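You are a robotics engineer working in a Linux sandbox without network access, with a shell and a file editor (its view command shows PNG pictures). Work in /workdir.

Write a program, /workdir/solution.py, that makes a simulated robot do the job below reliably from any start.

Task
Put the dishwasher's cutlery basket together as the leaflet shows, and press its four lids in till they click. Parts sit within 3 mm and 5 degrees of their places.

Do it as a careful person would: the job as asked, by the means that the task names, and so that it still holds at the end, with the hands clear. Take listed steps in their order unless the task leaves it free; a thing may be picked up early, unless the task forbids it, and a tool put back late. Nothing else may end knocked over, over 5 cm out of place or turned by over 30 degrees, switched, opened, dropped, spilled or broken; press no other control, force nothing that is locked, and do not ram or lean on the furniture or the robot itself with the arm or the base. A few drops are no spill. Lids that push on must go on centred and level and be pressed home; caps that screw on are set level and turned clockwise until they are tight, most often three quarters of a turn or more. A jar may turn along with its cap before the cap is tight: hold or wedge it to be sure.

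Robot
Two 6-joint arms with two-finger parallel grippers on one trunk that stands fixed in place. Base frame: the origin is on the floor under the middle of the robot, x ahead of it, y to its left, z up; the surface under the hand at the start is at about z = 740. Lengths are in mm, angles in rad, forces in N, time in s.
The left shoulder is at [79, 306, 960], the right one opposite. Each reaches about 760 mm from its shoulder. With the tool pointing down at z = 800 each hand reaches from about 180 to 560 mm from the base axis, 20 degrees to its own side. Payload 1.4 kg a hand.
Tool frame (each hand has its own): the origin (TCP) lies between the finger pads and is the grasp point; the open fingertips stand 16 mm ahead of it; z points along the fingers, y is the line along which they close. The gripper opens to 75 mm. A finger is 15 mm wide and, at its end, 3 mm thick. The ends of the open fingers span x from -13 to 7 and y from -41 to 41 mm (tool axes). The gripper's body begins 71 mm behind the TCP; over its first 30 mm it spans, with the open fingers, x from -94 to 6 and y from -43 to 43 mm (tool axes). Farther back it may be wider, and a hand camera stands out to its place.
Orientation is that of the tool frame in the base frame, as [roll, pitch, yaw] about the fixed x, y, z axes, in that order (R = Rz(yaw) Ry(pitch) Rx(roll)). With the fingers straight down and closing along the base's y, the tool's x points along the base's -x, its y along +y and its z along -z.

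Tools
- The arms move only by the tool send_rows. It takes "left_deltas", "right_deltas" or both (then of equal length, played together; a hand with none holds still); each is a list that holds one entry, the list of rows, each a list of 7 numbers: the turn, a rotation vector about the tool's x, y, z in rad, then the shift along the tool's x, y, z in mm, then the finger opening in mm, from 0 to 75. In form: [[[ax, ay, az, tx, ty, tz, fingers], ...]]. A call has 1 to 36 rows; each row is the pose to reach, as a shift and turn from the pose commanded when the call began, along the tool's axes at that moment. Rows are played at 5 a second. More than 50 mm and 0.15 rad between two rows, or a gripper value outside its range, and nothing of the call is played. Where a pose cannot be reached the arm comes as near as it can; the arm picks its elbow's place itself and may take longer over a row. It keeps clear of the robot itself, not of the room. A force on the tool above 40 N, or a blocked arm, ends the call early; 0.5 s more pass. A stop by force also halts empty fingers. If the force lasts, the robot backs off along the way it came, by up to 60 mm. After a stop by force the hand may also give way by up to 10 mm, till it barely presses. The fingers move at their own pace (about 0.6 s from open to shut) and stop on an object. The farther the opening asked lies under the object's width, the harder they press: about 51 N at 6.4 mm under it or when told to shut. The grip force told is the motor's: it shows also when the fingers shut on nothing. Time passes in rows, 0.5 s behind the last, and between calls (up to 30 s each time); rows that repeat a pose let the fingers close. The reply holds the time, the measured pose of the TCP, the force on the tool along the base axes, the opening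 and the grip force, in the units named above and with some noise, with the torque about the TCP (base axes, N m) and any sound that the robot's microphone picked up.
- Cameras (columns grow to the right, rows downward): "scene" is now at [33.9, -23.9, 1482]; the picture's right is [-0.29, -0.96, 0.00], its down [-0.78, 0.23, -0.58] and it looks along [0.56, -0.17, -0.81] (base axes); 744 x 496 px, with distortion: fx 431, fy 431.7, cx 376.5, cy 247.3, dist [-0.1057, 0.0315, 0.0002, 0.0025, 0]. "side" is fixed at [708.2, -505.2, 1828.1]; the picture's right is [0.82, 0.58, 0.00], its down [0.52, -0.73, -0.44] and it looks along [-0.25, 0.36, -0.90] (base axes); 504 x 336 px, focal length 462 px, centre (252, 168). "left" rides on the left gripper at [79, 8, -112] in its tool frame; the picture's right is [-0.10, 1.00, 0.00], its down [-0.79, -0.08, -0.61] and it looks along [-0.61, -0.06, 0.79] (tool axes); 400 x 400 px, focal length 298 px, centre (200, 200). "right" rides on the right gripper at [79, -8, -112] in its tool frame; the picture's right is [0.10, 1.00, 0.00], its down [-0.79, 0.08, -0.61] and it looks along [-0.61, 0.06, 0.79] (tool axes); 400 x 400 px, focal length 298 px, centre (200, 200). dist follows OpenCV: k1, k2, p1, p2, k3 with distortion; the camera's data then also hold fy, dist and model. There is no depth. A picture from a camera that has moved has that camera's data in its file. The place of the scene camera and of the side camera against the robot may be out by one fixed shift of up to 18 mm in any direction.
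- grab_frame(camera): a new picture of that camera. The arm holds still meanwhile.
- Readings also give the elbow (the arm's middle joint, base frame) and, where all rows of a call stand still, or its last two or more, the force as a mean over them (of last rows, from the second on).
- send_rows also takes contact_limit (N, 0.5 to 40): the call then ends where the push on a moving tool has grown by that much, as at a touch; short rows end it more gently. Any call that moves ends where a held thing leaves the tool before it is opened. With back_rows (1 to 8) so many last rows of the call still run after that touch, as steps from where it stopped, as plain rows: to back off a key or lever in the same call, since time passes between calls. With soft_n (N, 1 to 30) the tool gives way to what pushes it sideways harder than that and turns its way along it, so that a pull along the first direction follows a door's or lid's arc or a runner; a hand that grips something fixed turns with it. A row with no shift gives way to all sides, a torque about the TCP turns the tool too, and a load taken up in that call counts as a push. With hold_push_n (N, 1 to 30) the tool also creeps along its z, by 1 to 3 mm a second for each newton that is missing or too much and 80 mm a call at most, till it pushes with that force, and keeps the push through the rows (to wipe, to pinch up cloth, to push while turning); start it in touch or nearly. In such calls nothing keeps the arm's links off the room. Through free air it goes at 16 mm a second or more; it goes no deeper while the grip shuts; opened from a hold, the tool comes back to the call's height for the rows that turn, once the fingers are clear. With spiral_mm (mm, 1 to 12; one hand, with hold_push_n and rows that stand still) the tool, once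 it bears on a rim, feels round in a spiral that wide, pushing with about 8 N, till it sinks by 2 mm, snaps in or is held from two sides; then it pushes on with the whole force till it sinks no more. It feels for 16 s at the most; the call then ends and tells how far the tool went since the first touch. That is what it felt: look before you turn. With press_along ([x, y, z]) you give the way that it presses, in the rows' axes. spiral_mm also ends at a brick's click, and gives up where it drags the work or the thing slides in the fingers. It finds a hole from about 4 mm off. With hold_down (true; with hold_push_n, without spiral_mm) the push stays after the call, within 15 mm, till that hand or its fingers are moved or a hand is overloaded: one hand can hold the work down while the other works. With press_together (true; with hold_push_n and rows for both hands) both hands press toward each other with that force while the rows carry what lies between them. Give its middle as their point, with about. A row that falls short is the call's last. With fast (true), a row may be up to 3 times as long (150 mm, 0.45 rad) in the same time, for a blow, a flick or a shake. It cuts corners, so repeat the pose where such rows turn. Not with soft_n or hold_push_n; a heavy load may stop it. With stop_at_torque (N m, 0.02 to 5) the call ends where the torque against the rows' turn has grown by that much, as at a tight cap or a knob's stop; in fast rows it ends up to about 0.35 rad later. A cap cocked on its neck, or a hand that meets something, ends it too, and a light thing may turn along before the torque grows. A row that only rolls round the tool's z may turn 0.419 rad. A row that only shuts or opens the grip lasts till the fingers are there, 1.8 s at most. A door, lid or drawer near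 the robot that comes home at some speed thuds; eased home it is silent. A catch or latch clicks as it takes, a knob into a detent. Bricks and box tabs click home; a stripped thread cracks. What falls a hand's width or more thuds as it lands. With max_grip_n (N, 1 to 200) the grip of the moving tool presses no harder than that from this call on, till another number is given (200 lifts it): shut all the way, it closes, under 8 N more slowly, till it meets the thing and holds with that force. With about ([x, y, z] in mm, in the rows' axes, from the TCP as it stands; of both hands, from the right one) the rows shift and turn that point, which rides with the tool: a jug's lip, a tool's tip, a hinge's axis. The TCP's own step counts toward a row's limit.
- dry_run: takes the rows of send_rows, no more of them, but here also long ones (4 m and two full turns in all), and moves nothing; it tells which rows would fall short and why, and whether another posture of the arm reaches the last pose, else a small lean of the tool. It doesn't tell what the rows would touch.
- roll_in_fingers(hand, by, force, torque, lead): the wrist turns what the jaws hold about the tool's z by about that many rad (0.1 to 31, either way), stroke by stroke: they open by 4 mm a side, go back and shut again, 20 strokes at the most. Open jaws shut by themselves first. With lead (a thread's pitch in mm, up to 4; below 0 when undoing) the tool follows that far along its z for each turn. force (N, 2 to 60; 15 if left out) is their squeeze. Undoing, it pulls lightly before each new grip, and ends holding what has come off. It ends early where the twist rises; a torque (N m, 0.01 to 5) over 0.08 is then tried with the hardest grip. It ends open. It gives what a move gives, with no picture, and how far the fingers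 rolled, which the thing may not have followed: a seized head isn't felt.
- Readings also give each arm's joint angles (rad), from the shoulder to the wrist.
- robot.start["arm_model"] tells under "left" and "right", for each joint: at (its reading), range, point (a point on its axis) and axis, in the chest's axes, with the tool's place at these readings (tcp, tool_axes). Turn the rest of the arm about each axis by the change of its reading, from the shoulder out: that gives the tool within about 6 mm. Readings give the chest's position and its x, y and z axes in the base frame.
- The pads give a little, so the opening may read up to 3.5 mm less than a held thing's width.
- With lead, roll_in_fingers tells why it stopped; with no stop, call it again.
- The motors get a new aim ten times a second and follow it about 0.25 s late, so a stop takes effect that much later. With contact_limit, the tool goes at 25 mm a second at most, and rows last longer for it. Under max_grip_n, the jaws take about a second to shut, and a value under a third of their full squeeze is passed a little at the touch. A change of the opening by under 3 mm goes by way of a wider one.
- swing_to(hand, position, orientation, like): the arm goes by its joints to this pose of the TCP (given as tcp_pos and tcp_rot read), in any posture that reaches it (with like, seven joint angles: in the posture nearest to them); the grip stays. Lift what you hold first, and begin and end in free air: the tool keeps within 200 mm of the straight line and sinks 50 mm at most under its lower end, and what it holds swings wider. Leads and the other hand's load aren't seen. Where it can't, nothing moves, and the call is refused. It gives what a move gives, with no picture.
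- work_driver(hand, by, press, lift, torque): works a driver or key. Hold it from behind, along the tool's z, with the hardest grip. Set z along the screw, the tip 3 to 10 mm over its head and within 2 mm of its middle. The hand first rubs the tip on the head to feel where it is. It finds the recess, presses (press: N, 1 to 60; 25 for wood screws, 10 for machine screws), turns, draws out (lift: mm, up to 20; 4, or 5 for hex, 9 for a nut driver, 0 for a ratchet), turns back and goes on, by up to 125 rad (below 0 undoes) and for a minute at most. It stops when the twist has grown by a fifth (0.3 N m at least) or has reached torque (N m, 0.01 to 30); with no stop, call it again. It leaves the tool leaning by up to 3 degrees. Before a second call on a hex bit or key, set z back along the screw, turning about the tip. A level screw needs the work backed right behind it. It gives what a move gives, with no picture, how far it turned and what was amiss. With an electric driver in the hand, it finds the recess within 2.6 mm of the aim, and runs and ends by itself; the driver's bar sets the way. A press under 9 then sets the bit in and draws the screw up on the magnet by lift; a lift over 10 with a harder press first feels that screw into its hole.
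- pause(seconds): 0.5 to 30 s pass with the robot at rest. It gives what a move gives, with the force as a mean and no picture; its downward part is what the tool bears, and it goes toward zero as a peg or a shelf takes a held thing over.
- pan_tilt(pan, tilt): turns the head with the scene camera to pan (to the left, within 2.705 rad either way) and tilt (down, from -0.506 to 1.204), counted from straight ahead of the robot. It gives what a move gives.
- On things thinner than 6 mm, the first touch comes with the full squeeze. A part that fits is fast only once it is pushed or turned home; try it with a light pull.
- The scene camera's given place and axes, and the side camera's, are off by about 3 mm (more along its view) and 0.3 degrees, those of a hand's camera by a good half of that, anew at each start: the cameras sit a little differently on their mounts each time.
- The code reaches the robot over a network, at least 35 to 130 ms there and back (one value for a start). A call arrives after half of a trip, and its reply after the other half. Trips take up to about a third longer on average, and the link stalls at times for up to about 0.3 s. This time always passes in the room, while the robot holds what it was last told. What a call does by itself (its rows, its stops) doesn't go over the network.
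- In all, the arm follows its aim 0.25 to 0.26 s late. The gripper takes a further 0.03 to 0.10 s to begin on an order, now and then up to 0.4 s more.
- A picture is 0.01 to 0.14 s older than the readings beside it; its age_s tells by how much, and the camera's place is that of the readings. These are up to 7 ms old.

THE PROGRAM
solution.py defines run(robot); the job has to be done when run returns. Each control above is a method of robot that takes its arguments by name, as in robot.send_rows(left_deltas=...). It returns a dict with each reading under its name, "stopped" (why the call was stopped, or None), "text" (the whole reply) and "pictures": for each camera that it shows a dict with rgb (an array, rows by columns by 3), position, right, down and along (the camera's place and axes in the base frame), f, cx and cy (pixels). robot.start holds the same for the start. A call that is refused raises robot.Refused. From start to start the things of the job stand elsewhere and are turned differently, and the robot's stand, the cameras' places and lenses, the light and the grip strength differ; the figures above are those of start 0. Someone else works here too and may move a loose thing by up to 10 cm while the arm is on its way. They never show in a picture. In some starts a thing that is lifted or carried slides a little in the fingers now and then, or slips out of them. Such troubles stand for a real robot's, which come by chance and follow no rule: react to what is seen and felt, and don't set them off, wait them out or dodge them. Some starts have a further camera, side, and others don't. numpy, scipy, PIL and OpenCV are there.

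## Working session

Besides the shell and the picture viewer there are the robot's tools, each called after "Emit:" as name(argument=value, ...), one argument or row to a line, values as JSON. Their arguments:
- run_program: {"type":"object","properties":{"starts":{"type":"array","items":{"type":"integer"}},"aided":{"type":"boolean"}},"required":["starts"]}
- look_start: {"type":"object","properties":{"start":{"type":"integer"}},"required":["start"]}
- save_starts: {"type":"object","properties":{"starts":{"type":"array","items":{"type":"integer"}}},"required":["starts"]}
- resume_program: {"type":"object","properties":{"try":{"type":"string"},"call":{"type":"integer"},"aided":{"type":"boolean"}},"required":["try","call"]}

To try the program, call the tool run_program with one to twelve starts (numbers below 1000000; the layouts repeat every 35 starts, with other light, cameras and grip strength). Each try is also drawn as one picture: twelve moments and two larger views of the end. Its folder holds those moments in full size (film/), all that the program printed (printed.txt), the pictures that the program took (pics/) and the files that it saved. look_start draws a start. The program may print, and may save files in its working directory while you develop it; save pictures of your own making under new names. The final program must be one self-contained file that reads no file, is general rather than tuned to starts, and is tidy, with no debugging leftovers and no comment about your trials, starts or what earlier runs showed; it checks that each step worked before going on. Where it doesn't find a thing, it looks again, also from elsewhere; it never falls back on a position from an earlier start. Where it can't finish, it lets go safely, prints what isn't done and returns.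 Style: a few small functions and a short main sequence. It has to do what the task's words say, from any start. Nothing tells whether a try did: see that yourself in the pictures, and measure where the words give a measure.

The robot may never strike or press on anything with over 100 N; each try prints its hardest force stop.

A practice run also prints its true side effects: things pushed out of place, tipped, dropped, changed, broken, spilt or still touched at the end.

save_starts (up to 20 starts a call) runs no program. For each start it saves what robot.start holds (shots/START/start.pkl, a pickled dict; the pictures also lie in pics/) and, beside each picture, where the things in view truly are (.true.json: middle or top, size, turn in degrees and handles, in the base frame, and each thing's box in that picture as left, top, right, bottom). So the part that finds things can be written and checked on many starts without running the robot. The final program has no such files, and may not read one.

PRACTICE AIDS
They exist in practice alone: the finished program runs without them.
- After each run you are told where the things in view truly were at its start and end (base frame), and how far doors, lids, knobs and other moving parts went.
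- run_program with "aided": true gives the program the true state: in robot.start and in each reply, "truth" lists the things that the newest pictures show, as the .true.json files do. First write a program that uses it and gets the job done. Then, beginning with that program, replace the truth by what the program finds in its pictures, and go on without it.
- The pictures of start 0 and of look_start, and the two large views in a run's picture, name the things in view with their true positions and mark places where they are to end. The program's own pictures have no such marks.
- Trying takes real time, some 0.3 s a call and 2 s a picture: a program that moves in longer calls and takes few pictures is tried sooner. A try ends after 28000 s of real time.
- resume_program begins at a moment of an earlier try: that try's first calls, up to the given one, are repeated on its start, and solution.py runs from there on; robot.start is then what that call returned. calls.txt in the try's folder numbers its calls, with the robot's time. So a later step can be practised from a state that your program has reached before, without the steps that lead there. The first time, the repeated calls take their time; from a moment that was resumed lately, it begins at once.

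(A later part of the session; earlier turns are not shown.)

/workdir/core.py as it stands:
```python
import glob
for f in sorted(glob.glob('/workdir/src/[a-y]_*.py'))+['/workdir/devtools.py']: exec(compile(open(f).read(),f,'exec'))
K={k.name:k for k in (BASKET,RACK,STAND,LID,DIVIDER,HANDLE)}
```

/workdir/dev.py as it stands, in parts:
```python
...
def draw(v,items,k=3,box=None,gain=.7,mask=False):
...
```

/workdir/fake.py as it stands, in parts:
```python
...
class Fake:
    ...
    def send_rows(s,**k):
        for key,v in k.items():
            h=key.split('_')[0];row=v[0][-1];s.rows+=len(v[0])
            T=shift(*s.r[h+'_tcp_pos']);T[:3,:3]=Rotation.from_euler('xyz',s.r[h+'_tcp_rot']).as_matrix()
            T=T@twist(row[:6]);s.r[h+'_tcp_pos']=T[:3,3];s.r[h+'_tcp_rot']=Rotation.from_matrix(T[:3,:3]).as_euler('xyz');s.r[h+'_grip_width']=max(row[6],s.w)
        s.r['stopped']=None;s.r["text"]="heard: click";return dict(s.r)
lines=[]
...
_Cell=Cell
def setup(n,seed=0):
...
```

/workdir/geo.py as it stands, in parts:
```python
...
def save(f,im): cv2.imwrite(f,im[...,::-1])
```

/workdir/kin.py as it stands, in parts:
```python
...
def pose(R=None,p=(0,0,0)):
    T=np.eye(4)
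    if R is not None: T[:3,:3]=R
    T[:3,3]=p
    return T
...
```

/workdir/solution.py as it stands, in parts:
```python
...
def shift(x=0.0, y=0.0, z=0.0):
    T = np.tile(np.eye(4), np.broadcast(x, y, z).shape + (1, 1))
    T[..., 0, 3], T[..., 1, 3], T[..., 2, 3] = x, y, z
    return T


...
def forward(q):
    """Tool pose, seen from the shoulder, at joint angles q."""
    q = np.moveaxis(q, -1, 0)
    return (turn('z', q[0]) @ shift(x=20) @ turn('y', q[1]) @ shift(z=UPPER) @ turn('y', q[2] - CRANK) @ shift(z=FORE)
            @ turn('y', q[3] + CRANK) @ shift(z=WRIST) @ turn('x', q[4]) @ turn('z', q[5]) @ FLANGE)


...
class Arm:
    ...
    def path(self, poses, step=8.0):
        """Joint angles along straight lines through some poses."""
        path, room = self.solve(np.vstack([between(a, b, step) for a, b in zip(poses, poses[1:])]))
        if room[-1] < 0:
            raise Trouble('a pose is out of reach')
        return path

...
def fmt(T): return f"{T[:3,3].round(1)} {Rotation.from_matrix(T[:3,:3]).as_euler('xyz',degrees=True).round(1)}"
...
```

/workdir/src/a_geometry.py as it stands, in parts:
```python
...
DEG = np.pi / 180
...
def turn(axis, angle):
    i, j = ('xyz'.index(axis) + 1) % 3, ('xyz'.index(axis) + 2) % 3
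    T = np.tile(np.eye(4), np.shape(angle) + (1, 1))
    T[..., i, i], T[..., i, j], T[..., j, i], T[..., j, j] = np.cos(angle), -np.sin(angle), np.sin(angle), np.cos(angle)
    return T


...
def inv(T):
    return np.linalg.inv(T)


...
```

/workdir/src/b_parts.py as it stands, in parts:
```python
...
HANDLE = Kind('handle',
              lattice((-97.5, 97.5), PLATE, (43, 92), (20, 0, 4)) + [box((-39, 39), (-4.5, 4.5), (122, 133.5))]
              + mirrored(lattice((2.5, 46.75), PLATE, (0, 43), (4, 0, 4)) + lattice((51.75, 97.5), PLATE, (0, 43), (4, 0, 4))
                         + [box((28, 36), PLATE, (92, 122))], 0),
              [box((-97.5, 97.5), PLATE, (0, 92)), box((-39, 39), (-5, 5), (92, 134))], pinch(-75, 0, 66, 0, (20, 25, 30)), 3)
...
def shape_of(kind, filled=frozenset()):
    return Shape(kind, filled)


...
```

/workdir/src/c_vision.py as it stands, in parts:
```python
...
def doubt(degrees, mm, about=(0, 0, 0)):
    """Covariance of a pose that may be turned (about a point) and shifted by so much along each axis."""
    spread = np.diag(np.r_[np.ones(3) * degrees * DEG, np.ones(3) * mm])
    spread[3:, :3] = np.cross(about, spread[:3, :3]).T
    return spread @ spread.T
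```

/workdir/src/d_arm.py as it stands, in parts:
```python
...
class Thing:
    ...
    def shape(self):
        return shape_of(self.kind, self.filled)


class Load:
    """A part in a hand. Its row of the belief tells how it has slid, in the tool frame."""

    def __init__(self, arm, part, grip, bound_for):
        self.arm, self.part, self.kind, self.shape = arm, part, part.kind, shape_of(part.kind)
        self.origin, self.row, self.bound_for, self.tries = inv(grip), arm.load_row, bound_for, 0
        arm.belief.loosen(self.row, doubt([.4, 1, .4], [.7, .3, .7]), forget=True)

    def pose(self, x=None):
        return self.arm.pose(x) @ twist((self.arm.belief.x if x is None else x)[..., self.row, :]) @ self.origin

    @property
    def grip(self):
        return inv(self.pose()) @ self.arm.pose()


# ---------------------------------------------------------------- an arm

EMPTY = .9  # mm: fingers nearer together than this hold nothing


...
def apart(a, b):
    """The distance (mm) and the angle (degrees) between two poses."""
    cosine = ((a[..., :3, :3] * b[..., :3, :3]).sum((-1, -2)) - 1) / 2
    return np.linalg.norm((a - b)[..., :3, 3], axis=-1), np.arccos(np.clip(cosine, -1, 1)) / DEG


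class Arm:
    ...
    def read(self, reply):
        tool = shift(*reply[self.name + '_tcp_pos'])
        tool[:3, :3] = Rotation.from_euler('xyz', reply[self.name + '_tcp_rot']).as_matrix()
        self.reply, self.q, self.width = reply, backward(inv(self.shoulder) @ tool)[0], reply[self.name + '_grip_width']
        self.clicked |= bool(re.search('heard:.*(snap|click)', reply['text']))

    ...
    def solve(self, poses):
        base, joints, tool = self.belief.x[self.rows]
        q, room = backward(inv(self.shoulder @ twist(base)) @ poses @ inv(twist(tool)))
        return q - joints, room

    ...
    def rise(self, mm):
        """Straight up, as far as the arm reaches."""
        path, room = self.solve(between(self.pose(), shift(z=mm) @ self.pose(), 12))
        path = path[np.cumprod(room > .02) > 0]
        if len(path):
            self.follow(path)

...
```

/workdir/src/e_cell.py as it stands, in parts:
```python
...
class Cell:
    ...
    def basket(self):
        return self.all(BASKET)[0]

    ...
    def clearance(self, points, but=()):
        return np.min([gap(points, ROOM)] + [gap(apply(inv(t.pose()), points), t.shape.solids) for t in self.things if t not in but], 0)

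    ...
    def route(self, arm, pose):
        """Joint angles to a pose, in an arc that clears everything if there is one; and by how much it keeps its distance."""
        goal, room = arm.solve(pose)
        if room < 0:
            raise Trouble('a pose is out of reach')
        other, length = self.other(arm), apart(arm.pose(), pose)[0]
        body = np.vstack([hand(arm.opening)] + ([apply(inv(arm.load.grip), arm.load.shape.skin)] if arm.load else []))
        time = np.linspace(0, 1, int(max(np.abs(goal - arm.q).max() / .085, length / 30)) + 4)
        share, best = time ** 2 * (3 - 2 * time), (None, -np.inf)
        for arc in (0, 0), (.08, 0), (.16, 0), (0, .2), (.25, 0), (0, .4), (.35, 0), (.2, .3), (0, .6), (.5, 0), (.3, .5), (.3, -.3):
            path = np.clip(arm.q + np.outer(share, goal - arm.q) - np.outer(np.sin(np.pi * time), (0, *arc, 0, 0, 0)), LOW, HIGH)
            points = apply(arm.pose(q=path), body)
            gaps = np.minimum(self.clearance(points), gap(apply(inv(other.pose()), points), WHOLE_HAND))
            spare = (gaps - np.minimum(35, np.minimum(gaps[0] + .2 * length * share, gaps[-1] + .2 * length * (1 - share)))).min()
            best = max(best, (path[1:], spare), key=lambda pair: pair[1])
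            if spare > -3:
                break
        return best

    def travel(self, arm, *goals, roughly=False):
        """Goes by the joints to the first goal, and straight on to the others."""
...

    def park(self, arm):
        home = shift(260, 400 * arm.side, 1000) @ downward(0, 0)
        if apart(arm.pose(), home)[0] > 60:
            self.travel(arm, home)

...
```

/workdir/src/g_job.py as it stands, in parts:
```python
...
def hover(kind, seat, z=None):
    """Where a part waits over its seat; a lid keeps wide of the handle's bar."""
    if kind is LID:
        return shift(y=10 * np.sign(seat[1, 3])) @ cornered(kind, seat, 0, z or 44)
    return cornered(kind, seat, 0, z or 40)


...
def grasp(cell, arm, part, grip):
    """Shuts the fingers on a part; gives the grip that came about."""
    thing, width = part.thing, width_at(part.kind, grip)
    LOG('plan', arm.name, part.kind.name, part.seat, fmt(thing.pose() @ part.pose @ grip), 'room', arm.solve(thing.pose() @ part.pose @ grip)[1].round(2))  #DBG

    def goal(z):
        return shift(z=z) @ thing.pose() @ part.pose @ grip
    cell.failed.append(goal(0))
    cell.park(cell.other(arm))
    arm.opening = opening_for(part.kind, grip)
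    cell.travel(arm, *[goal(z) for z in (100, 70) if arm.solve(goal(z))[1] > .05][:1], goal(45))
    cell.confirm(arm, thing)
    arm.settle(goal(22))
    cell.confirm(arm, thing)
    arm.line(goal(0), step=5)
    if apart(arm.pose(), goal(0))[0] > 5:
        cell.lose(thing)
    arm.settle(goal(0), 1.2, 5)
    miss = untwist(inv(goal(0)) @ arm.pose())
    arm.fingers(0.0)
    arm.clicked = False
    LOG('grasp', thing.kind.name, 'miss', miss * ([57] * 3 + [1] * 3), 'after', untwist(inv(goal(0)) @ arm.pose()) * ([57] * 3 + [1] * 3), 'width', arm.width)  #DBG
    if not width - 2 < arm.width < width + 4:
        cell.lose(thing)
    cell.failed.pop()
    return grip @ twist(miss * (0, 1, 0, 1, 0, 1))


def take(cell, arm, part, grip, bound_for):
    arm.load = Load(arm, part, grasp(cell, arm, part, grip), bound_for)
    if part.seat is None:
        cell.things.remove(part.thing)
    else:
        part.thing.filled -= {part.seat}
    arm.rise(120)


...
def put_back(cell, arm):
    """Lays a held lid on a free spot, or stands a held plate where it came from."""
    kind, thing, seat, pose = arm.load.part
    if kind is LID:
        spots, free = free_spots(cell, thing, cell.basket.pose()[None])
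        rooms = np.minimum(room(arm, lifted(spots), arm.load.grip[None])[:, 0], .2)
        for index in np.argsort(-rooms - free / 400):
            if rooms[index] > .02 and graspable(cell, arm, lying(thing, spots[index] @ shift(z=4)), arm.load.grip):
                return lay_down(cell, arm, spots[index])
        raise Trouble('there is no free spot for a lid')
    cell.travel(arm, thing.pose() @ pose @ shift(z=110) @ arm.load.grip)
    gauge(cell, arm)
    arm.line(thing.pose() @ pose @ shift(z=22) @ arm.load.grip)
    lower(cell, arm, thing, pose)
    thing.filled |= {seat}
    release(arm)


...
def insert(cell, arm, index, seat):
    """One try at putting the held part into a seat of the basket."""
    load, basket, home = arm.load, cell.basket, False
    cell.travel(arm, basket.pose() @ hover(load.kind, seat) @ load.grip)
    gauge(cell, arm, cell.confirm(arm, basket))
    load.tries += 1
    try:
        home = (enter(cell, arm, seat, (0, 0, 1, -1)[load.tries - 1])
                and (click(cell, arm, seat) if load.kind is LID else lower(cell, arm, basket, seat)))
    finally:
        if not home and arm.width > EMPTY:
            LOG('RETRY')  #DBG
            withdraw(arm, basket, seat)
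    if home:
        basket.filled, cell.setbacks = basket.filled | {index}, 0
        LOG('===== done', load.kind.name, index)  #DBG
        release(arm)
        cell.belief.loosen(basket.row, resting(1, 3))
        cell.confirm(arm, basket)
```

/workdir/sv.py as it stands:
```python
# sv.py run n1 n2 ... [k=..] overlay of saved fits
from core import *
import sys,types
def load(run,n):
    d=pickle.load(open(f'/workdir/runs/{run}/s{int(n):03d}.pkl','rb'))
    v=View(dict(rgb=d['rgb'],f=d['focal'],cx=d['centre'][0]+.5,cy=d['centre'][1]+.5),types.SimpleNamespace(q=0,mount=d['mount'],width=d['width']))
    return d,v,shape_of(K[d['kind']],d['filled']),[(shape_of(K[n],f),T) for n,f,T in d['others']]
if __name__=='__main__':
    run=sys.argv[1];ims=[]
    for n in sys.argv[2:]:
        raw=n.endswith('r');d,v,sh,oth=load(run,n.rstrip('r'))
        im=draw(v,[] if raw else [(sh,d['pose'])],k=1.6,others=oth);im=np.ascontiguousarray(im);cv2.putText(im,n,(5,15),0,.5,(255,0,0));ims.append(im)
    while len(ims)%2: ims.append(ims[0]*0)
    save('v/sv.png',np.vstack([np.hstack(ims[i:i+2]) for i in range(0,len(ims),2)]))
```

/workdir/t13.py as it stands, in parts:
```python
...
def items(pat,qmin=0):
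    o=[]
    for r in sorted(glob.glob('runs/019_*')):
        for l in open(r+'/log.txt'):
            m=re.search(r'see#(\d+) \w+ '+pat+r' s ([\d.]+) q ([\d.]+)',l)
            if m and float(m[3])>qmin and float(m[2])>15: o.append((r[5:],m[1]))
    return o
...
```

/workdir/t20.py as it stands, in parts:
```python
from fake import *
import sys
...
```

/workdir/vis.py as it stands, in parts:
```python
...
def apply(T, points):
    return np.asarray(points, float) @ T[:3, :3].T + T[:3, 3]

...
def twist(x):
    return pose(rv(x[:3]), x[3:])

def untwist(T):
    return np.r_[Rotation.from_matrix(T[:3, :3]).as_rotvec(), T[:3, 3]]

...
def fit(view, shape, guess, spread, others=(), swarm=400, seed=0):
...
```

View /workdir/v/a.png

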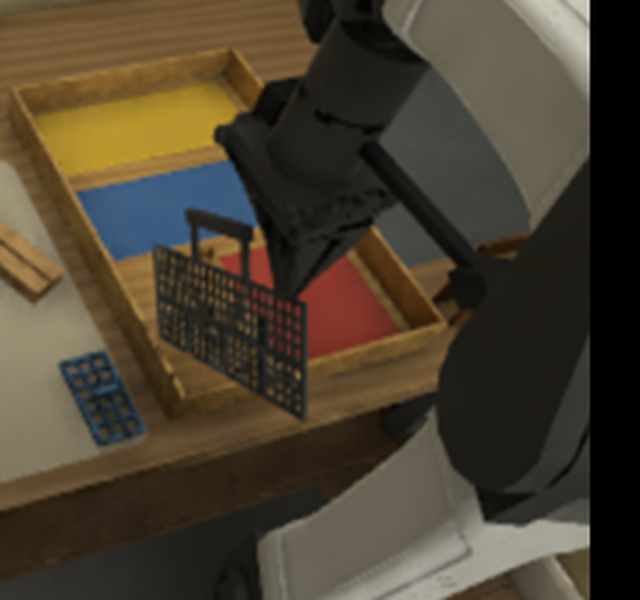

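```bash
cd /workdir && for d in runs/02[4589]_start*; do grep -h "gauge\|grasp" $d/log.txt | awk -v d=${d#runs/} '/grasp/{k=$0; sub(/.*grasp /,"",k); sub(/ .*/,"",k)} /gauge/{s=$0; gsub(/.*gauge \[|\].*/,"",s); n=split(s,a," "); if(a[2]^2>9||a[4]^2+a[6]^2>16) printf "%s %s rot %.0f dx %.0f dz %.0f | ", d,k,a[2],a[4],a[6]}'; done; echo; cat > t27.py <<'E'
from sv import *
d,v,sh,oth=load('029_start1015',175)
H=[T for n,f,T in d['others'] if n=='handle'][0]
rng=np.random.default_rng(0);best=None
grip=HANDLE.grips[0]
for i in range(150):
    x=np.array([0,rng.normal()*.2,0,rng.normal()*8,0,rng.uniform(0,35)])
    G=H@grip@twist(x)@inv(grip)
    f=fit(v,shape_of(HANDLE),G,doubt(2,4),[],rng)
    if best is None or f.score>best.score: best=f;print(round(f.score,1),round(f.quality,2),untwist(inv(grip)@inv(H)@f.pose@grip)*([57]*3+[1]*3))
save('v/a.png',draw(v,[(shape_of(HANDLE),H),(shape_of(HANDLE),best.pose)],k=3)[600:,:500])
E
python3 t27.py
```

```text
024_start14 rack rot -1 dx -4 dz 3 | 024_start8 stand rot 4 dx -1 dz 1 | 025_start1 rack rot 3 dx 1 dz 1 | 025_start1 stand rot 5 dx -0 dz 3 | 025_start23 lid rot -4 dx 0 dz -2 | 025_start24 stand rot 8 dx 5 dz 11 | 028_start27 rack rot 5 dx 1 dz 5 | 028_start29 lid rot -5 dx 1 dz -2 | 028_start36 lid rot -17 dx 3 dz 3 | 029_start1015 rack rot 5 dx 1 dz 2 | 029_start1016 lid rot -7 dx 1 dz 1 | 029_start1021 rack rot 3 dx -1 dz 4 | 029_start1021 rack rot 1 dx -1 dz 5 | 
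0.4 0.05 [ 0.02  1.26  0.07 -1.53 -0.04  1.15]
1.3 0.06 [ 0.02 13.67 -0.17  0.99  0.45 19.16]
8.1 0.32 [ 0.49 18.21 -1.36  2.49 -1.92 23.59]
8.5 0.34 [ 0.18 18.58 -1.04  1.43 -3.49 23.77]
9.8 0.39 [ 0.21 19.06 -0.65  0.73  0.57 21.55]
```

```bash
cd /workdir && cat > exp7.py <<'E'
import numpy as np
from scipy.spatial.transform import Rotation
def run(robot):
    def show(tag):
        r=robot.grab_frame(camera='scene')
        h=[t for t in r['truth'] if t['name']=='basket handle']
        p=np.array(r['right_tcp_pos'])
        print(tag,r['time'],p.round(0),r['right_grip_width'],[( (np.array(t['centre'])-p).round(1).tolist(),(np.array(t['foot_top_z'])-p[2]).round(1).tolist()) for t in h])
        return r
    r=show('start')
    R=Rotation.from_euler('xyz',r['right_tcp_rot']).as_matrix()
    def move(d,n=2):
        v=R.T@np.array(d,float)
        r=robot.send_rows(right_deltas=[[[0,0,0,*map(float,v*(i+1)/n),0.0] for i in range(n)]])
        if r['stopped']: print(r['stopped'])
    for i in range(7): move((0,0,20));show('up')
    for i in range(5): move((-15,30,0));show('side')
    for i in range(3): robot.pause(seconds=3);show('still')
E
cp exp7.py solution.py; python3 -c "
import json;t=json.load(open('shots/0/pics/000_scene.true.json')) if __import__('os').path.exists('shots/0/pics/000_scene.true.json') else None
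print(str(t)[:600])"
```

```text
{'time_s': 0.0, 'things': [{'name': 'dishwasher cutlery basket', 'centre': [560.0, -107.0, 787.0], 'size': [202.0, 110.0, 95.0], 'yaw': -95.0, 'tilt': 0, 'foot_top_z': [740.0, 835.0], 'box': [284, 188, 395, 273]}, {'name': 'basket divider', 'centre': [535.0, 136.0, 787.0], 'size': [103.0, 3.0, 83.0], 'yaw': 9.0, 'tilt': 0, 'foot_top_z': [746.0, 829.0], 'box': [207, 236, 233, 300]}, {'name': 'basket divider', 'centre': [542.0, 97.0, 787.0], 'size': [103.0, 3.0, 83.0], 'yaw': 9.0, 'tilt': 0, 'foot_top_z': [746.0, 829.0], 'box': [227, 229, 253, 293]}, {'name': 'basket divider', 'centre': [548.0, 
```

Emit:
resume_program(
  try="029_start1015",
  call=237,
  aided=true,
)

```text
start 1015: the program crashed; ended at 381 s after 1 calls; force stops 0; side effects: cb spine is still touched; picture: runs/030_start1015/film.png
truly, at the start (base frame, mm): dishwasher cutlery basket middle [560.0, -107.0, 787.0], turned -95.0 degrees; basket divider middle [535.0, 136.0, 787.0], turned 9.0 degrees; basket divider middle [542.0, 97.0, 787.0], turned 9.0 degrees; basket divider middle [548.0, 57.0, 787.0], turned 9.0 degrees; basket handle middle [528.0, -315.0, 813.0], turned 27.0 degrees; slotted basket lid middle [314.0, 127.0, 751.0], turned -176.0 degrees; slotted basket lid middle [417.0, -120.0, 751.0], turned -117.0 degrees; slotted basket lid middle [350.0, -226.0, 751.0], turned 9.0 degrees; slotted basket lid middle [372.0, -321.0, 751.0], turned 4.0 degrees; gear cover middle [328.0, 451.0, 752.0], turned -90.0 degrees; toothed window arm middle [324.0, 280.0, 746.0], turned -88.0 degrees; bronze foot bearing middle [425.0, 406.0, 746.0], turned -90.0 degrees; thumb nut middle [425.0, 466.0, 747.0], turned -90.0 degrees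; toothed window arm middle [408.0, 280.0, 746.0], turned -93.0 degrees; handle stand middle [528.0, -315.0, 751.0], turned 27.0 degrees; spacer ring middle [500.0, 261.0, 744.0], turned -90.0 degrees
truly, at the end (base frame, mm): dishwasher cutlery basket middle [436.0, -127.0, 787.0], turned -134.0 degrees; basket divider middle [402.0, -163.0, 785.0], turned -44.0 degrees; basket divider middle [470.0, -92.0, 785.0], turned -44.0 degrees; basket divider middle [436.0, -127.0, 785.0], turned -44.0 degrees; basket handle middle [528.0, -315.0, 813.0], turned 27.0 degrees; slotted basket lid middle [314.0, 127.0, 751.0], turned -176.0 degrees; slotted basket lid middle [318.0, -13.0, 751.0], turned -120.0 degrees; slotted basket lid middle [428.0, 55.0, 751.0], turned 90.0 degrees; slotted basket lid middle [328.0, -353.0, 751.0], turned -179.0 degrees; handle stand middle [529.0, -316.0, 751.0], turned 26.0 degrees; bamboo linen tray middle [500.0, -555.0, 762.0], turned -90.0 degrees; gear cover middle [328.0, 451.0, 752.0], turned -90.0 degrees; toothed window arm middle [324.0, 280.0, 746.0], turned -88.0 degrees; bronze foot bearing middle [425.0, 406.0, 746.0], turned -90.0 degrees; thumb nut middle [425.0, 466.0, 747.0], turned -90.0 degrees; toothed window arm middle [408.0, 280.0, 746.0], turned -93.0 degrees
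Traceback (most recent call last):
  File "solution.py", line 10, in run
    r=show('start')
  File "solution.py", line 7, in show
    p=np.array(r['right_tcp_pos'])
               ~^^^^^^^^^^^^^^^^^
KeyError: 'right_tcp_pos'
```

```bash
cd /workdir && cat > exp7.py <<'E'
import numpy as np
from scipy.spatial.transform import Rotation
def run(robot):
    last=[robot.start]
    def show(tag):
        g=robot.grab_frame(camera='scene');r=last[0]
        h=[t for t in g['truth'] if t['name']=='basket handle']
        p=np.array(r['right_tcp_pos'])
        print(tag,r['time'],p.round(0),r['right_grip_width'],[((np.array(t['centre'])-p).round(0).tolist(),t['tilt']) for t in h])
        return r
    r=show('start')
    R=Rotation.from_euler('xyz',r['right_tcp_rot']).as_matrix()
    def move(d,n=2):
        v=R.T@np.array(d,float)
        last[0]=r=robot.send_rows(right_deltas=[[[0,0,0,*map(float,v*(i+1)/n),0.0] for i in range(n)]])
        if r['stopped']: print(r['stopped'])
    for i in range(7): move((0,0,20));show('up')
    for i in range(4): move((-25,0,0));show('side')
    for i in range(4): move((25,0,0));show('side')
    for i in range(2): last[0]=robot.pause(seconds=3);show('still')
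E
cp exp7.py solution.py
```

```text
(no output)
```

Emit:
resume_program(
  try="029_start1015",
  call=237,
  aided=true,
)

```text
start 1015: the program ran to its end; ended at 404 s after 35 calls; force stops 0; side effects: cb spine is still touched; picture: runs/031_start1015/film.png
truly, at the start (base frame, mm): dishwasher cutlery basket middle [560.0, -107.0, 787.0], turned -95.0 degrees; basket divider middle [535.0, 136.0, 787.0], turned 9.0 degrees; basket divider middle [542.0, 97.0, 787.0], turned 9.0 degrees; basket divider middle [548.0, 57.0, 787.0], turned 9.0 degrees; basket handle middle [528.0, -315.0, 813.0], turned 27.0 degrees; slotted basket lid middle [314.0, 127.0, 751.0], turned -176.0 degrees; slotted basket lid middle [417.0, -120.0, 751.0], turned -117.0 degrees; slotted basket lid middle [350.0, -226.0, 751.0], turned 9.0 degrees; slotted basket lid middle [372.0, -321.0, 751.0], turned 4.0 degrees; gear cover middle [328.0, 451.0, 752.0], turned -90.0 degrees; toothed window arm middle [324.0, 280.0, 746.0], turned -88.0 degrees; bronze foot bearing middle [425.0, 406.0, 746.0], turned -90.0 degrees; thumb nut middle [425.0, 466.0, 747.0], turned -90.0 degrees; toothed window arm middle [408.0, 280.0, 746.0], turned -93.0 degrees; handle stand middle [528.0, -315.0, 751.0], turned 27.0 degrees; spacer ring middle [500.0, 261.0, 744.0], turned -90.0 degrees
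truly, at the end (base frame, mm): dishwasher cutlery basket middle [436.0, -127.0, 787.0], turned -134.0 degrees; basket divider middle [402.0, -163.0, 785.0], turned -44.0 degrees; basket divider middle [470.0, -92.0, 785.0], turned -44.0 degrees; basket divider middle [436.0, -127.0, 785.0], turned -44.0 degrees; basket handle middle [527.0, -317.0, 948.0], turned 27.0 degrees; slotted basket lid middle [314.0, 127.0, 751.0], turned -176.0 degrees; slotted basket lid middle [318.0, -13.0, 751.0], turned -120.0 degrees; slotted basket lid middle [428.0, 55.0, 751.0], turned 90.0 degrees; slotted basket lid middle [328.0, -353.0, 751.0], turned -179.0 degrees; handle stand middle [527.0, -313.0, 751.0], turned 27.0 degrees; gear cover middle [328.0, 451.0, 752.0], turned -90.0 degrees; toothed window arm middle [324.0, 280.0, 746.0], turned -88.0 degrees; bronze foot bearing middle [425.0, 406.0, 746.0], turned -90.0 degrees; bamboo linen tray middle [500.0, -555.0, 762.0], turned -90.0 degrees; thumb nut middle [425.0, 466.0, 747.0], turned -90.0 degrees; toothed window arm middle [408.0, 280.0, 746.0], turned -93.0 degrees
start 381.4 [ 459. -351.  824.] 2.1 [([69.0, 36.0, -11.0], 0)]
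up 382.4 [ 456. -350.  836.] 2.1 [([68.0, 35.0, -14.0], 1)]
up 383.4 [ 455. -350.  856.] 2.1 [([69.0, 35.0, -14.0], 1)]
up 384.4 [ 457. -349.  875.] 2.1 [([68.0, 34.0, -13.0], 1)]
up 385.4 [ 457. -350.  896.] 2.1 [([68.0, 35.0, -14.0], 1)]
up 386.4 [ 457. -351.  915.] 2.1 [([69.0, 36.0, -13.0], 1)]
up 387.4 [ 458. -350.  934.] 2.1 [([69.0, 35.0, -14.0], 1)]
up 388.4 [ 457. -350.  953.] 2.1 [([69.0, 35.0, -14.0], 1)]
side 389.4 [ 434. -350.  960.] 2.1 [([69.0, 37.0, -14.0], 1)]
side 390.4 [ 409. -352.  962.] 2.1 [([69.0, 36.0, -18.0], 4)]
side 391.4 [ 384. -352.  962.] 2.1 [([69.0, 36.0, -18.0], 5)]
side 392.5 [ 360. -352.  962.] 2.1 [([68.0, 36.0, -18.0], 4)]
side 393.5 [ 381. -352.  962.] 2.1 [([68.0, 34.0, -17.0], 4)]
side 394.5 [ 406. -352.  962.] 2.1 [([68.0, 34.0, -16.0], 4)]
side 395.4 [ 433. -352.  963.] 2.1 [([69.0, 34.0, -16.0], 4)]
side 396.4 [ 458. -351.  964.] 2.1 [([68.0, 33.0, -17.0], 3)]
still 400.0 [ 459. -351.  964.] 2.1 [([68.0, 34.0, -16.0], 3)]
still 403.6 [ 459. -351.  964.] 2.1 [([68.0, 34.0, -16.0], 3)]
```

```bash
cd /workdir && cat > exp7.py <<'E'
import numpy as np
def run(robot):
    r=robot.start
    for cam in ('scene','right'):
        g=robot.grab_frame(camera=cam)
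        p=np.array(r['right_tcp_pos'])
        print(p,r['right_tcp_rot'],r['right_grip_width'],r['right_ft_force'],[(t['name'],t['centre'],t['tilt'],t['foot_top_z']) for t in g['truth'] if t['name'] in('basket handle','handle stand','dishwasher cutlery basket')])
E
cp exp7.py solution.py; python3 - <<'E'
from core import *
J=[]
with open('runs/029_start1015/joints.pkl','rb') as f:
    while True:
        try: J.append(pickle.load(f))
        except EOFError: break
sh=shift(0,0,960)@shift(60,-300)
idx=[i for i,j in enumerate(J) if j[0]=='right' and j[-1]]
for i in idx:
    j=J[i];P=sh@forward(j[3])
    if P[0,1,3]<-300 and P[0,0,3]>440:
        print(i,len(P));
        for p in P: print(fmt(p))
E
```

```text
166 11
[ 459.2 -350.7  836.3] [-177.9   18.9 -151.1]
[ 459.2 -350.7  848.4] [-177.9   18.9 -151.1]
[ 459.2 -350.7  860.4] [-177.9   18.9 -151.1]
[ 459.2 -350.7  872.5] [-177.9   18.9 -151.1]
[ 459.1 -350.7  884.5] [-177.9   18.9 -151.1]
[ 459.1 -350.7  896.5] [-177.9   18.9 -151.1]
[ 459.1 -350.7  908.6] [-177.9   18.9 -151.1]
[ 459.1 -350.7  920.6] [-177.9   18.9 -151.1]
[ 459.1 -350.7  932.6] [-177.9   18.9 -151.1]
[ 459.  -350.7  944.6] [-177.9   18.9 -151.1]
[ 459.  -350.7  944.6] [-177.9   18.9 -151.1]
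167 9
[ 456.1 -341.9  940.8] [-178.4   18.4 -150.3]
[ 451.2 -320.8  943.5] [-178.2   18.8 -148.1]
[ 442.4 -292.   946.8] [-178.1   19.4 -144.9]
[ 429.4 -260.8  949.9] [-177.9   20.2 -141.2]
[ 413.9 -231.7  952.4] [-177.8   20.9 -137.6]
[ 398.4 -208.2  953.9] [-177.7   21.6 -134.4]
[ 386.4 -192.7  954.6] [-177.7   22.  -132.1]
[ 381.7 -187.1  954.8] [-177.7   22.2 -131.3]
[ 381.7 -187.1  954.8] [-177.7   22.2 -131.3]
```

Emit:
resume_program(
  try="029_start1015",
  call=238,
  aided=true,
)

```text
start 1015: the program ran to its end; ended at 384 s after 2 calls; force stops 0; side effects: cb spine is still touched; picture: runs/032_start1015/film.png
truly, at the start (base frame, mm): dishwasher cutlery basket middle [560.0, -107.0, 787.0], turned -95.0 degrees; basket divider middle [535.0, 136.0, 787.0], turned 9.0 degrees; basket divider middle [542.0, 97.0, 787.0], turned 9.0 degrees; basket divider middle [548.0, 57.0, 787.0], turned 9.0 degrees; basket handle middle [528.0, -315.0, 813.0], turned 27.0 degrees; slotted basket lid middle [314.0, 127.0, 751.0], turned -176.0 degrees; slotted basket lid middle [417.0, -120.0, 751.0], turned -117.0 degrees; slotted basket lid middle [350.0, -226.0, 751.0], turned 9.0 degrees; slotted basket lid middle [372.0, -321.0, 751.0], turned 4.0 degrees; gear cover middle [328.0, 451.0, 752.0], turned -90.0 degrees; toothed window arm middle [324.0, 280.0, 746.0], turned -88.0 degrees; bronze foot bearing middle [425.0, 406.0, 746.0], turned -90.0 degrees; thumb nut middle [425.0, 466.0, 747.0], turned -90.0 degrees; toothed window arm middle [408.0, 280.0, 746.0], turned -93.0 degrees; handle stand middle [528.0, -315.0, 751.0], turned 27.0 degrees; spacer ring middle [500.0, 261.0, 744.0], turned -90.0 degrees
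truly, at the end (base frame, mm): dishwasher cutlery basket middle [436.0, -127.0, 787.0], turned -134.0 degrees; basket divider middle [402.0, -163.0, 785.0], turned -44.0 degrees; basket divider middle [470.0, -92.0, 785.0], turned -44.0 degrees; basket divider middle [436.0, -127.0, 785.0], turned -44.0 degrees; basket handle middle [526.0, -315.0, 927.0], turned 27.0 degrees; slotted basket lid middle [314.0, 127.0, 751.0], turned -176.0 degrees; slotted basket lid middle [318.0, -13.0, 751.0], turned -120.0 degrees; slotted basket lid middle [428.0, 55.0, 751.0], turned 90.0 degrees; slotted basket lid middle [328.0, -353.0, 751.0], turned -179.0 degrees; handle stand middle [528.0, -315.0, 751.0], turned 27.0 degrees; gear cover middle [328.0, 451.0, 752.0], turned -90.0 degrees; toothed window arm middle [324.0, 280.0, 746.0], turned -88.0 degrees; bamboo linen tray middle [500.0, -555.0, 762.0], turned -90.0 degrees; bronze foot bearing middle [425.0, 406.0, 746.0], turned -90.0 degrees; thumb nut middle [425.0, 466.0, 747.0], turned -90.0 degrees; toothed window arm middle [408.0, 280.0, 746.0], turned -93.0 degrees
[ 457.  -350.1  940.1] [-3.113, 0.317, -2.639] 2.1 [-0.7, -0.4, -2.6] [('dishwasher cutlery basket', [436.0, -127.0, 787.0], 0, [740.0, 835.0]), ('basket handle', [526.0, -315.0, 927.0], 1, [858.0, 995.0]), ('handle stand', [528.0, -315.0, 751.0], 0, [740.0, 762.0])]
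[ 457.  -350.1  940.1] [-3.113, 0.317, -2.639] 2.1 [-0.7, -0.4, -2.6] [('dishwasher cutlery basket', [436.0, -127.0, 787.0], 0, [740.0, 835.0]), ('basket handle', [526.0, -315.0, 927.0], 1, [858.0, 995.0]), ('handle stand', [528.0, -315.0, 751.0], 0, [740.0, 762.0])]
```

Emit:
resume_program(
  try="029_start1015",
  call=239,
  aided=true,
)

```text
start 1015: the program ran to its end; ended at 387 s after 2 calls; force stops 0; side effects: cb spine is still touched; picture: runs/033_start1015/film.png
truly, at the start (base frame, mm): dishwasher cutlery basket middle [560.0, -107.0, 787.0], turned -95.0 degrees; basket divider middle [535.0, 136.0, 787.0], turned 9.0 degrees; basket divider middle [542.0, 97.0, 787.0], turned 9.0 degrees; basket divider middle [548.0, 57.0, 787.0], turned 9.0 degrees; basket handle middle [528.0, -315.0, 813.0], turned 27.0 degrees; slotted basket lid middle [314.0, 127.0, 751.0], turned -176.0 degrees; slotted basket lid middle [417.0, -120.0, 751.0], turned -117.0 degrees; slotted basket lid middle [350.0, -226.0, 751.0], turned 9.0 degrees; slotted basket lid middle [372.0, -321.0, 751.0], turned 4.0 degrees; gear cover middle [328.0, 451.0, 752.0], turned -90.0 degrees; toothed window arm middle [324.0, 280.0, 746.0], turned -88.0 degrees; bronze foot bearing middle [425.0, 406.0, 746.0], turned -90.0 degrees; thumb nut middle [425.0, 466.0, 747.0], turned -90.0 degrees; toothed window arm middle [408.0, 280.0, 746.0], turned -93.0 degrees; handle stand middle [528.0, -315.0, 751.0], turned 27.0 degrees; spacer ring middle [500.0, 261.0, 744.0], turned -90.0 degrees
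truly, at the end (base frame, mm): dishwasher cutlery basket middle [436.0, -127.0, 787.0], turned -134.0 degrees; basket divider middle [402.0, -163.0, 785.0], turned -44.0 degrees; basket divider middle [470.0, -92.0, 785.0], turned -44.0 degrees; basket divider middle [436.0, -127.0, 785.0], turned -44.0 degrees; basket handle middle [435.0, -134.0, 947.0], turned 46.0 degrees; slotted basket lid middle [314.0, 127.0, 751.0], turned -176.0 degrees; slotted basket lid middle [318.0, -13.0, 751.0], turned -120.0 degrees; slotted basket lid middle [428.0, 55.0, 751.0], turned 90.0 degrees; slotted basket lid middle [328.0, -353.0, 751.0], turned -179.0 degrees; gear cover middle [328.0, 451.0, 752.0], turned -90.0 degrees; toothed window arm middle [324.0, 280.0, 746.0], turned -88.0 degrees; handle stand middle [528.0, -315.0, 751.0], turned 27.0 degrees; bronze foot bearing middle [425.0, 406.0, 746.0], turned -90.0 degrees; thumb nut middle [425.0, 466.0, 747.0], turned -90.0 degrees; toothed window arm middle [408.0, 280.0, 746.0], turned -93.0 degrees; gear top plate middle [328.0, 651.0, 748.0], turned -92.0 degrees
[ 382.5 -190.3  955. ] [-3.098, 0.38, -2.295] 2.1 [5.2, -0.2, 1.0] [('dishwasher cutlery basket', [436.0, -127.0, 787.0], 0, [740.0, 835.0]), ('basket handle', [435.0, -134.0, 947.0], 3, [875.0, 1018.0]), ('handle stand', [528.0, -315.0, 751.0], 0, [740.0, 762.0])]
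[ 382.5 -190.3  955. ] [-3.098, 0.38, -2.295] 2.1 [5.2, -0.2, 1.0] [('dishwasher cutlery basket', [436.0, -127.0, 787.0], 0, [740.0, 835.0]), ('basket handle', [435.0, -134.0, 947.0], 3, [875.0, 1018.0]), ('handle stand', [528.0, -315.0, 751.0], 0, [740.0, 762.0])]
```

```bash
cd /workdir && python3 - <<'E'
def sub(p,old,new):
    s=open(p).read()
    assert s.count(old)==1,(p,old,s.count(old))
    open(p,'w').write(s.replace(old,new))
sub('src/d_arm.py',"""        return inv(self.pose()) @ self.arm.pose()
""","""        return inv(self.pose()) @ self.arm.pose()

    @property
    def sweep(self):
        \"\"\"Points on the part in the tool frame, both as it is held and as it would hang after a slide.\"\"\"
        return apply(twist(np.outer((0, 1), SLIDE)) @ inv(self.grip), self.shape.skin).reshape(-1, 3)
""")
sub('src/d_arm.py',"""class Load:
""","""SLIDE = np.array([0, 10 * DEG, 0, 0, 0, 10])


class Load:
""")
sub('src/e_cell.py',"([apply(inv(arm.load.grip), arm.load.shape.skin)] if arm.load else [])","([arm.load.sweep] if arm.load else [])")
sub('src/e_cell.py',"""    def park(self, arm):
""","""    def descend(self, arm, goal):
        \"\"\"Comes to a pose from above, by way of the highest point over it that is within reach.\"\"\"
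        above = [shift(z=z) @ goal @ turn('y', -lean * DEG) for z in (55, 40, 25, 10) for lean in (0, 6, 12)]
        self.travel(arm, *[pose for pose in above if arm.solve(pose)[1] > .05][:1], goal)

    def park(self, arm):
""")
sub('src/g_job.py',"    cell.travel(arm, *[goal(z) for z in (100, 70) if arm.solve(goal(z))[1] > .05][:1], goal(45))","    cell.descend(arm, goal(45))")
sub('src/g_job.py',"    arm.rise(120)","    arm.rise(150)")
sub('src/g_job.py',"    cell.travel(arm, basket.pose() @ hover(load.kind, seat) @ load.grip)","    cell.descend(arm, basket.pose() @ hover(load.kind, seat) @ load.grip)")
sub('src/g_job.py',"    cell.travel(arm, thing.pose() @ pose @ shift(z=110) @ arm.load.grip)","    cell.descend(arm, thing.pose() @ pose @ shift(z=110) @ arm.load.grip)")
E
cat fk.sh fk2.sh; cat fake.py | head -120
```

```text
(python3 fake.py $1 $(seq 0 17) > /tmp/f1 2>&1 & python3 fake.py $1 $(seq 18 34) > /tmp/f2 2>&1; wait; cat /tmp/f1 /tmp/f2 | tr -s ' ' | cut -c1-200)
(for s in $(seq $1 2 $2); do python3 fake.py $s ${@:3} | sed "s/^/s$s /"; done > /tmp/g1 & for s in $(seq $(($1+1)) 2 $2); do python3 fake.py $s ${@:3} | sed "s/^/s$s /"; done > /tmp/g2; wait; cat /tmp/g1 /tmp/g2 | tr -s ' '| cut -c1-170)
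import os
os.environ['OPENBLAS_NUM_THREADS']='1'
from core import *
import core,sys,json,re
from lay import things
class Fake:
    class Refused(Exception): pass
    def __init__(s,n):
        s.start=pickle.load(open(f'/workdir/shots/{n}/start.pkl','rb'));s.r=dict(s.start);s.rows=0;s.w=3
    def send_rows(s,**k):
        for key,v in k.items():
            h=key.split('_')[0];row=v[0][-1];s.rows+=len(v[0])
            T=shift(*s.r[h+'_tcp_pos']);T[:3,:3]=Rotation.from_euler('xyz',s.r[h+'_tcp_rot']).as_matrix()
            T=T@twist(row[:6]);s.r[h+'_tcp_pos']=T[:3,3];s.r[h+'_tcp_rot']=Rotation.from_matrix(T[:3,:3]).as_euler('xyz');s.r[h+'_grip_width']=max(row[6],s.w)
        s.r['stopped']=None;s.r["text"]="heard: click";return dict(s.r)
lines=[]
def _log(*a):
    lines.append(" ".join(map(str,a)))
    pass
core.LOG=_log;core.print=lambda *a:lines.append('P '+' '.join(map(str,a)))
core.Cell.see=lambda *a:True
core.study=lambda *a:None
core.Arm.look=lambda s:1
_g=core.grasp
def g(cell,arm,part,grip):
    arm.robot.w=width_at(part.kind,grip);return _g(cell,arm,part,grip)
def _survey(cell): cell.things+=cell.missing;cell.missing=[]
core.survey=_survey
_fetch=core.fetch
def move(cell,t,rng):
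    old=t.pose()
    for _ in range(50):
        a=rng.uniform(0,6.28);T=shift(*rng.uniform(40,100)*np.array([np.cos(a),np.sin(a)]))@old@turn('z',rng.normal()*.2)
        if inside(cell.area+[[-5,-30],[15,30]],t.kind,T) and min(min(spacing(t.kind,T,o.kind,[o.pose()]),spacing(o.kind,o.pose(),t.kind,[T])) for o in cell.things if o is not t)>15: t.put(T,resting(1,1));lines.append('P moved '+t.kind.name+str(len(cell.basket.filled)));break
def f(cell,kind):
    rng=cell.rng
    if cell.seed:
        b=cell.basket;b.put(b.pose()@shift(*rng.normal(size=2)*3)@turn('z',rng.normal()*.025),resting(1,1))
        for a in cell.arms: cell.belief.x[a.rows[1]]+=rng.normal(size=6)*[.002,.002,.002,.006,.006,.006]
    if 1<cell.seed<100 and len(cell.basket.filled)==cell.when:
        cell.when=-1
        c=cell.all(LID) if kind is LID and rng.random()<.8 else [cell.basket] if rng.random()<.6 else cell.all(RACK if kind is DIVIDER else STAND)
        move(cell,c[rng.integers(len(c))],rng)
    _fetch(cell,kind)
core.fetch=f
core.grasp=g
_Cell=Cell
def setup(n,seed=0):
    robot=Fake(n);cell=_Cell(robot)
    for a in cell.arms: a.follow=(lambda a:lambda path,push=None:a.send(np.clip(path,LOW+.03,HIGH-.03)))(a)
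    lay=things(n);tr=lambda n:[true_pose(t) for t in lay if n in t['name']]
    rng=np.random.default_rng(seed*100+n);off=shift(*rng.normal(size=2)*8*(seed>0))
    for t,T in zip(cell.missing,tr('cutlery basket')+[shift(z=-6)@sorted(tr('basket divider'),key=lambda T:T[1,3])[1],shift(z=-6)@tr('basket handle')[0]]+tr('basket lid')): t.put(off@T,resting(1,1))
    if seed:
        for a in cell.arms: cell.belief.x[a.rows[1]]=rng.normal(size=6)*[.012,.012,.012,.035,.035,.035]
    cell.things,cell.missing=cell.missing,[]
    pts=np.vstack([footprint(t.kind,t.pose()) for t in cell.things])[:,:2];cell.area=np.array([pts.min(0),pts.max(0)])
    cell.rng,cell.seed,cell.when=rng,seed,rng.integers(8)
    return robot,cell
if __name__=='__main__':
  seed=int(sys.argv[1])
  for n in (list(map(int,sys.argv[2:])) or range(35)):
    lines.clear();robot,cell=setup(n,seed);t=time.time();core.Cell=lambda r:cell
    try: core.run(robot)
    except Exception as e: print(n,traceback.format_exc()[-600:]);break
    sp=[float(l.split()[-1]) for l in lines if l.startswith('travel')]
    P=[l[2:] for l in lines if l.startswith('P ')];P=sorted(set(P),key=P.index)
    if len(sys.argv)<4 or any('not put' in p or 'troub' in p for p in P) or sum(l.startswith('drag ') for l in lines)>2 or min(sp)<-10: print(n,[p for p in P if 'together' not in p] or 'ok',f'{time.time()-t:.0f}s',[l.split()[1][0]+' %s,%s,%s>%s,%s,%s n%s e%s'%tuple(re.findall(r'-?[0-9]+[.]?[0-9]*',l)[i].rstrip('.') for i in (0,1,5,6,7,11,12,13)) for l in lines if l.startswith('drag ')],'aside',sum(l.startswith('aside') for l in lines),'rooms',min([float(l.split()[-1]) for l in lines if l.startswith('plan')] or [0]),'spare',min(sp or [0]),flush=True)
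    open(f'/tmp/fake{n}.log','w').write('\n'.join(lines))
```

```bash
cd /workdir && cat > t28.py <<'E'
from fake import *
import collections
C=collections.Counter();G=[]
_d=core.Cell.descend
def d(cell,arm,goal):
    opts=[(z,l) for z in (55,40,25,10) for l in (0,6,12) if arm.solve(shift(z=z)@goal@turn('y',-l*DEG))[1]>.05]
    k=arm.load.kind.name if arm.load else 'empty'
    C[k,opts[0] if opts else None]+=1
    if arm.load and k!='lid':
        p=shift(z=opts[0][0])@goal@turn('y',-opts[0][1]*DEG) if opts else goal
        path,sp=cell.route(arm,p)
        pts=apply(arm.pose(q=path)@inv(arm.load.grip),arm.load.shape.skin)
        big=apply(arm.pose(q=path)@twist([0,19*DEG,0,0,0,22])@inv(arm.load.grip),arm.load.shape.skin)
        G.append((k,cell.clearance(pts).min(),cell.clearance(big).min(),sp))
    _d(cell,arm,goal)
_Cell.descend=d
for n in range(int(sys.argv[1]),35,2):
    lines.clear();robot,cell=setup(n,101);core.Cell=lambda r:cell;core.run(robot)
    P=[l for l in lines if l.startswith('P ') and 'together' not in l]
    if P: print(n,P)
print(sorted(C.items(),key=str))
for k in ('divider','handle'):
    g=np.array([x[1:] for x in G if x[0]==k]);print(k,np.percentile(g,[0,10,50],axis=0).round(0).T.tolist())
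E
sed -i 's/^_d=core.Cell.descend/_d=_Cell.descend/; s/^from fake import \*/from fake import *\nfrom fake import _Cell/' t28.py; (python3 t28.py 0 > /tmp/a0 2>&1 & python3 t28.py 1 > /tmp/a1 2>&1; wait; cat /tmp/a0 /tmp/a1)
```

```text
[(('divider', (55, 0)), 51), (('divider', (55, 6)), 3), (('empty', (25, 6)), 1), (('empty', (55, 0)), 190), (('empty', (55, 6)), 3), (('handle', (25, 0)), 1), (('handle', (55, 0)), 15), (('handle', (55, 12)), 1), (('handle', (55, 6)), 1), (('lid', (10, 0)), 1), (('lid', (25, 12)), 1), (('lid', (55, 0)), 66), (('lid', (55, 12)), 1), (('lid', (55, 6)), 3)]
divider [[63.0, 69.0, 79.0], [31.0, 41.0, 49.0], [9.0, 23.0, 25.0]]
handle [[50.0, 67.0, 75.0], [3.0, 9.0, 17.0], [1.0, 5.0, 15.0]]
[(('divider', (55, 0)), 48), (('divider', (55, 6)), 3), (('empty', (25, 0)), 1), (('empty', (55, 0)), 176), (('handle', (55, 0)), 15), (('handle', (55, 6)), 2), (('lid', (10, 0)), 1), (('lid', (25, 0)), 1), (('lid', (40, 0)), 1), (('lid', (40, 6)), 1), (('lid', (55, 0)), 59), (('lid', (55, 12)), 2), (('lid', (55, 6)), 3)]
divider [[68.0, 71.0, 78.0], [32.0, 37.0, 47.0], [8.0, 18.0, 25.0]]
handle [[70.0, 73.0, 80.0], [1.0, 11.0, 19.0], [-1.0, 9.0, 18.0]]
```

```bash
cd /workdir && python3 - <<'E'
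def sub(p,old,new):
    s=open(p).read()
    assert s.count(old)==1,(p,old,s.count(old))
    open(p,'w').write(s.replace(old,new))
sub('src/e_cell.py',"for z in (55, 40, 25, 10) for lean in (0, 6, 12)]","for z in (55, 40, 25) for lean in (0, 8)]")
E
cat > t29.py <<'E'
import os
os.environ['OPENBLAS_NUM_THREADS']='1'
from sv import *
import glob,re
cases=[]
for run in sorted(glob.glob('runs/029_start*'))+sorted(glob.glob('runs/028_start*')):
    for l in open(run+'/log.txt'):
        m=re.search(r'see#(\d+) \w+ Load handle s (\S+) q (\S+)',l)
        if m: last=(run[5:],m[1],float(m[2]),float(m[3]))
        if 'gauge' in l and 'last' in dir() and last and last not in cases: cases.append(last)
grip=HANDLE.grips[1]
def adj(T): return untwist(T@twist(np.eye(6)*1e-5)@inv(T)).T*1e5
def search(v,sh,guess,oth,mode):
    A=adj(grip);rnd=np.random.default_rng(0)
    def covof(P): return 2*(A@P@A.T+doubt(.5,1.5))+doubt(.3,1)
    if mode==0:
        cov=covof(doubt([.4,7,.4],[5,.3,9]));starts=[guess];n=11
    else:
        cov=covof(doubt([.4,7,.4],[5,.3,9]));starts=[guess@grip@twist(k*SLIDE)@inv(grip) for k in (0,.5,1,1.5,2,2.5)];n=8
    found=max((fit(v,sh,g,cov,oth,rnd) for g in starts),key=lambda f:f.score)
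    for j in rnd.multivariate_normal(np.zeros(6),cov/2,n): found=max(found,fit(v,sh,found.pose@twist(j),cov,oth,rnd),key=lambda f:f.score)
    return found
mode=int(sys.argv[1]);rng=np.random.default_rng(1)
print(len(cases),np.percentile([c[3] for c in cases],[0,10,50]))
for rot,dz in ((0,0),(8,10),(14,15),(19,22),(25,12)):
    out=[]
    for run,n,s,q in cases[:16]:
        d,v,sh,oth=load(run,n)
        x=np.array([0,rot*DEG,0,rng.normal()*3,0,dz]);guess=d['pose']@grip@inv(twist(x))@inv(grip)@twist(rng.normal(size=6)*[.005,.005,.005,1,1,1])
        f=search(v,sh,guess,oth,mode);e=apart(f.pose,d['pose'])
        out.append('.' if e[0]<2.5 and e[1]<1.5 else f'[{f.quality:.2f}/{q:.2f}]')
    print(mode,rot,dz,''.join(out),flush=True)
E
(python3 t29.py 0 > /tmp/a0 2>&1 & python3 t29.py 1 > /tmp/a1 2>&1; wait; cat /tmp/a0 /tmp/a1)
```

```text
22 [0.5  0.59 0.67]
0 0 0 ................
0 8 10 ................
0 14 15 ..............[0.15/0.71].
0 19 22 ..[0.17/0.69]......[0.17/0.60].....[0.04/0.67]
0 25 12 ............[0.03/0.66]...
22 [0.5  0.59 0.67]
1 0 0 ................
1 8 10 ................
1 14 15 ................
1 19 22 ................
1 25 12 ................
```

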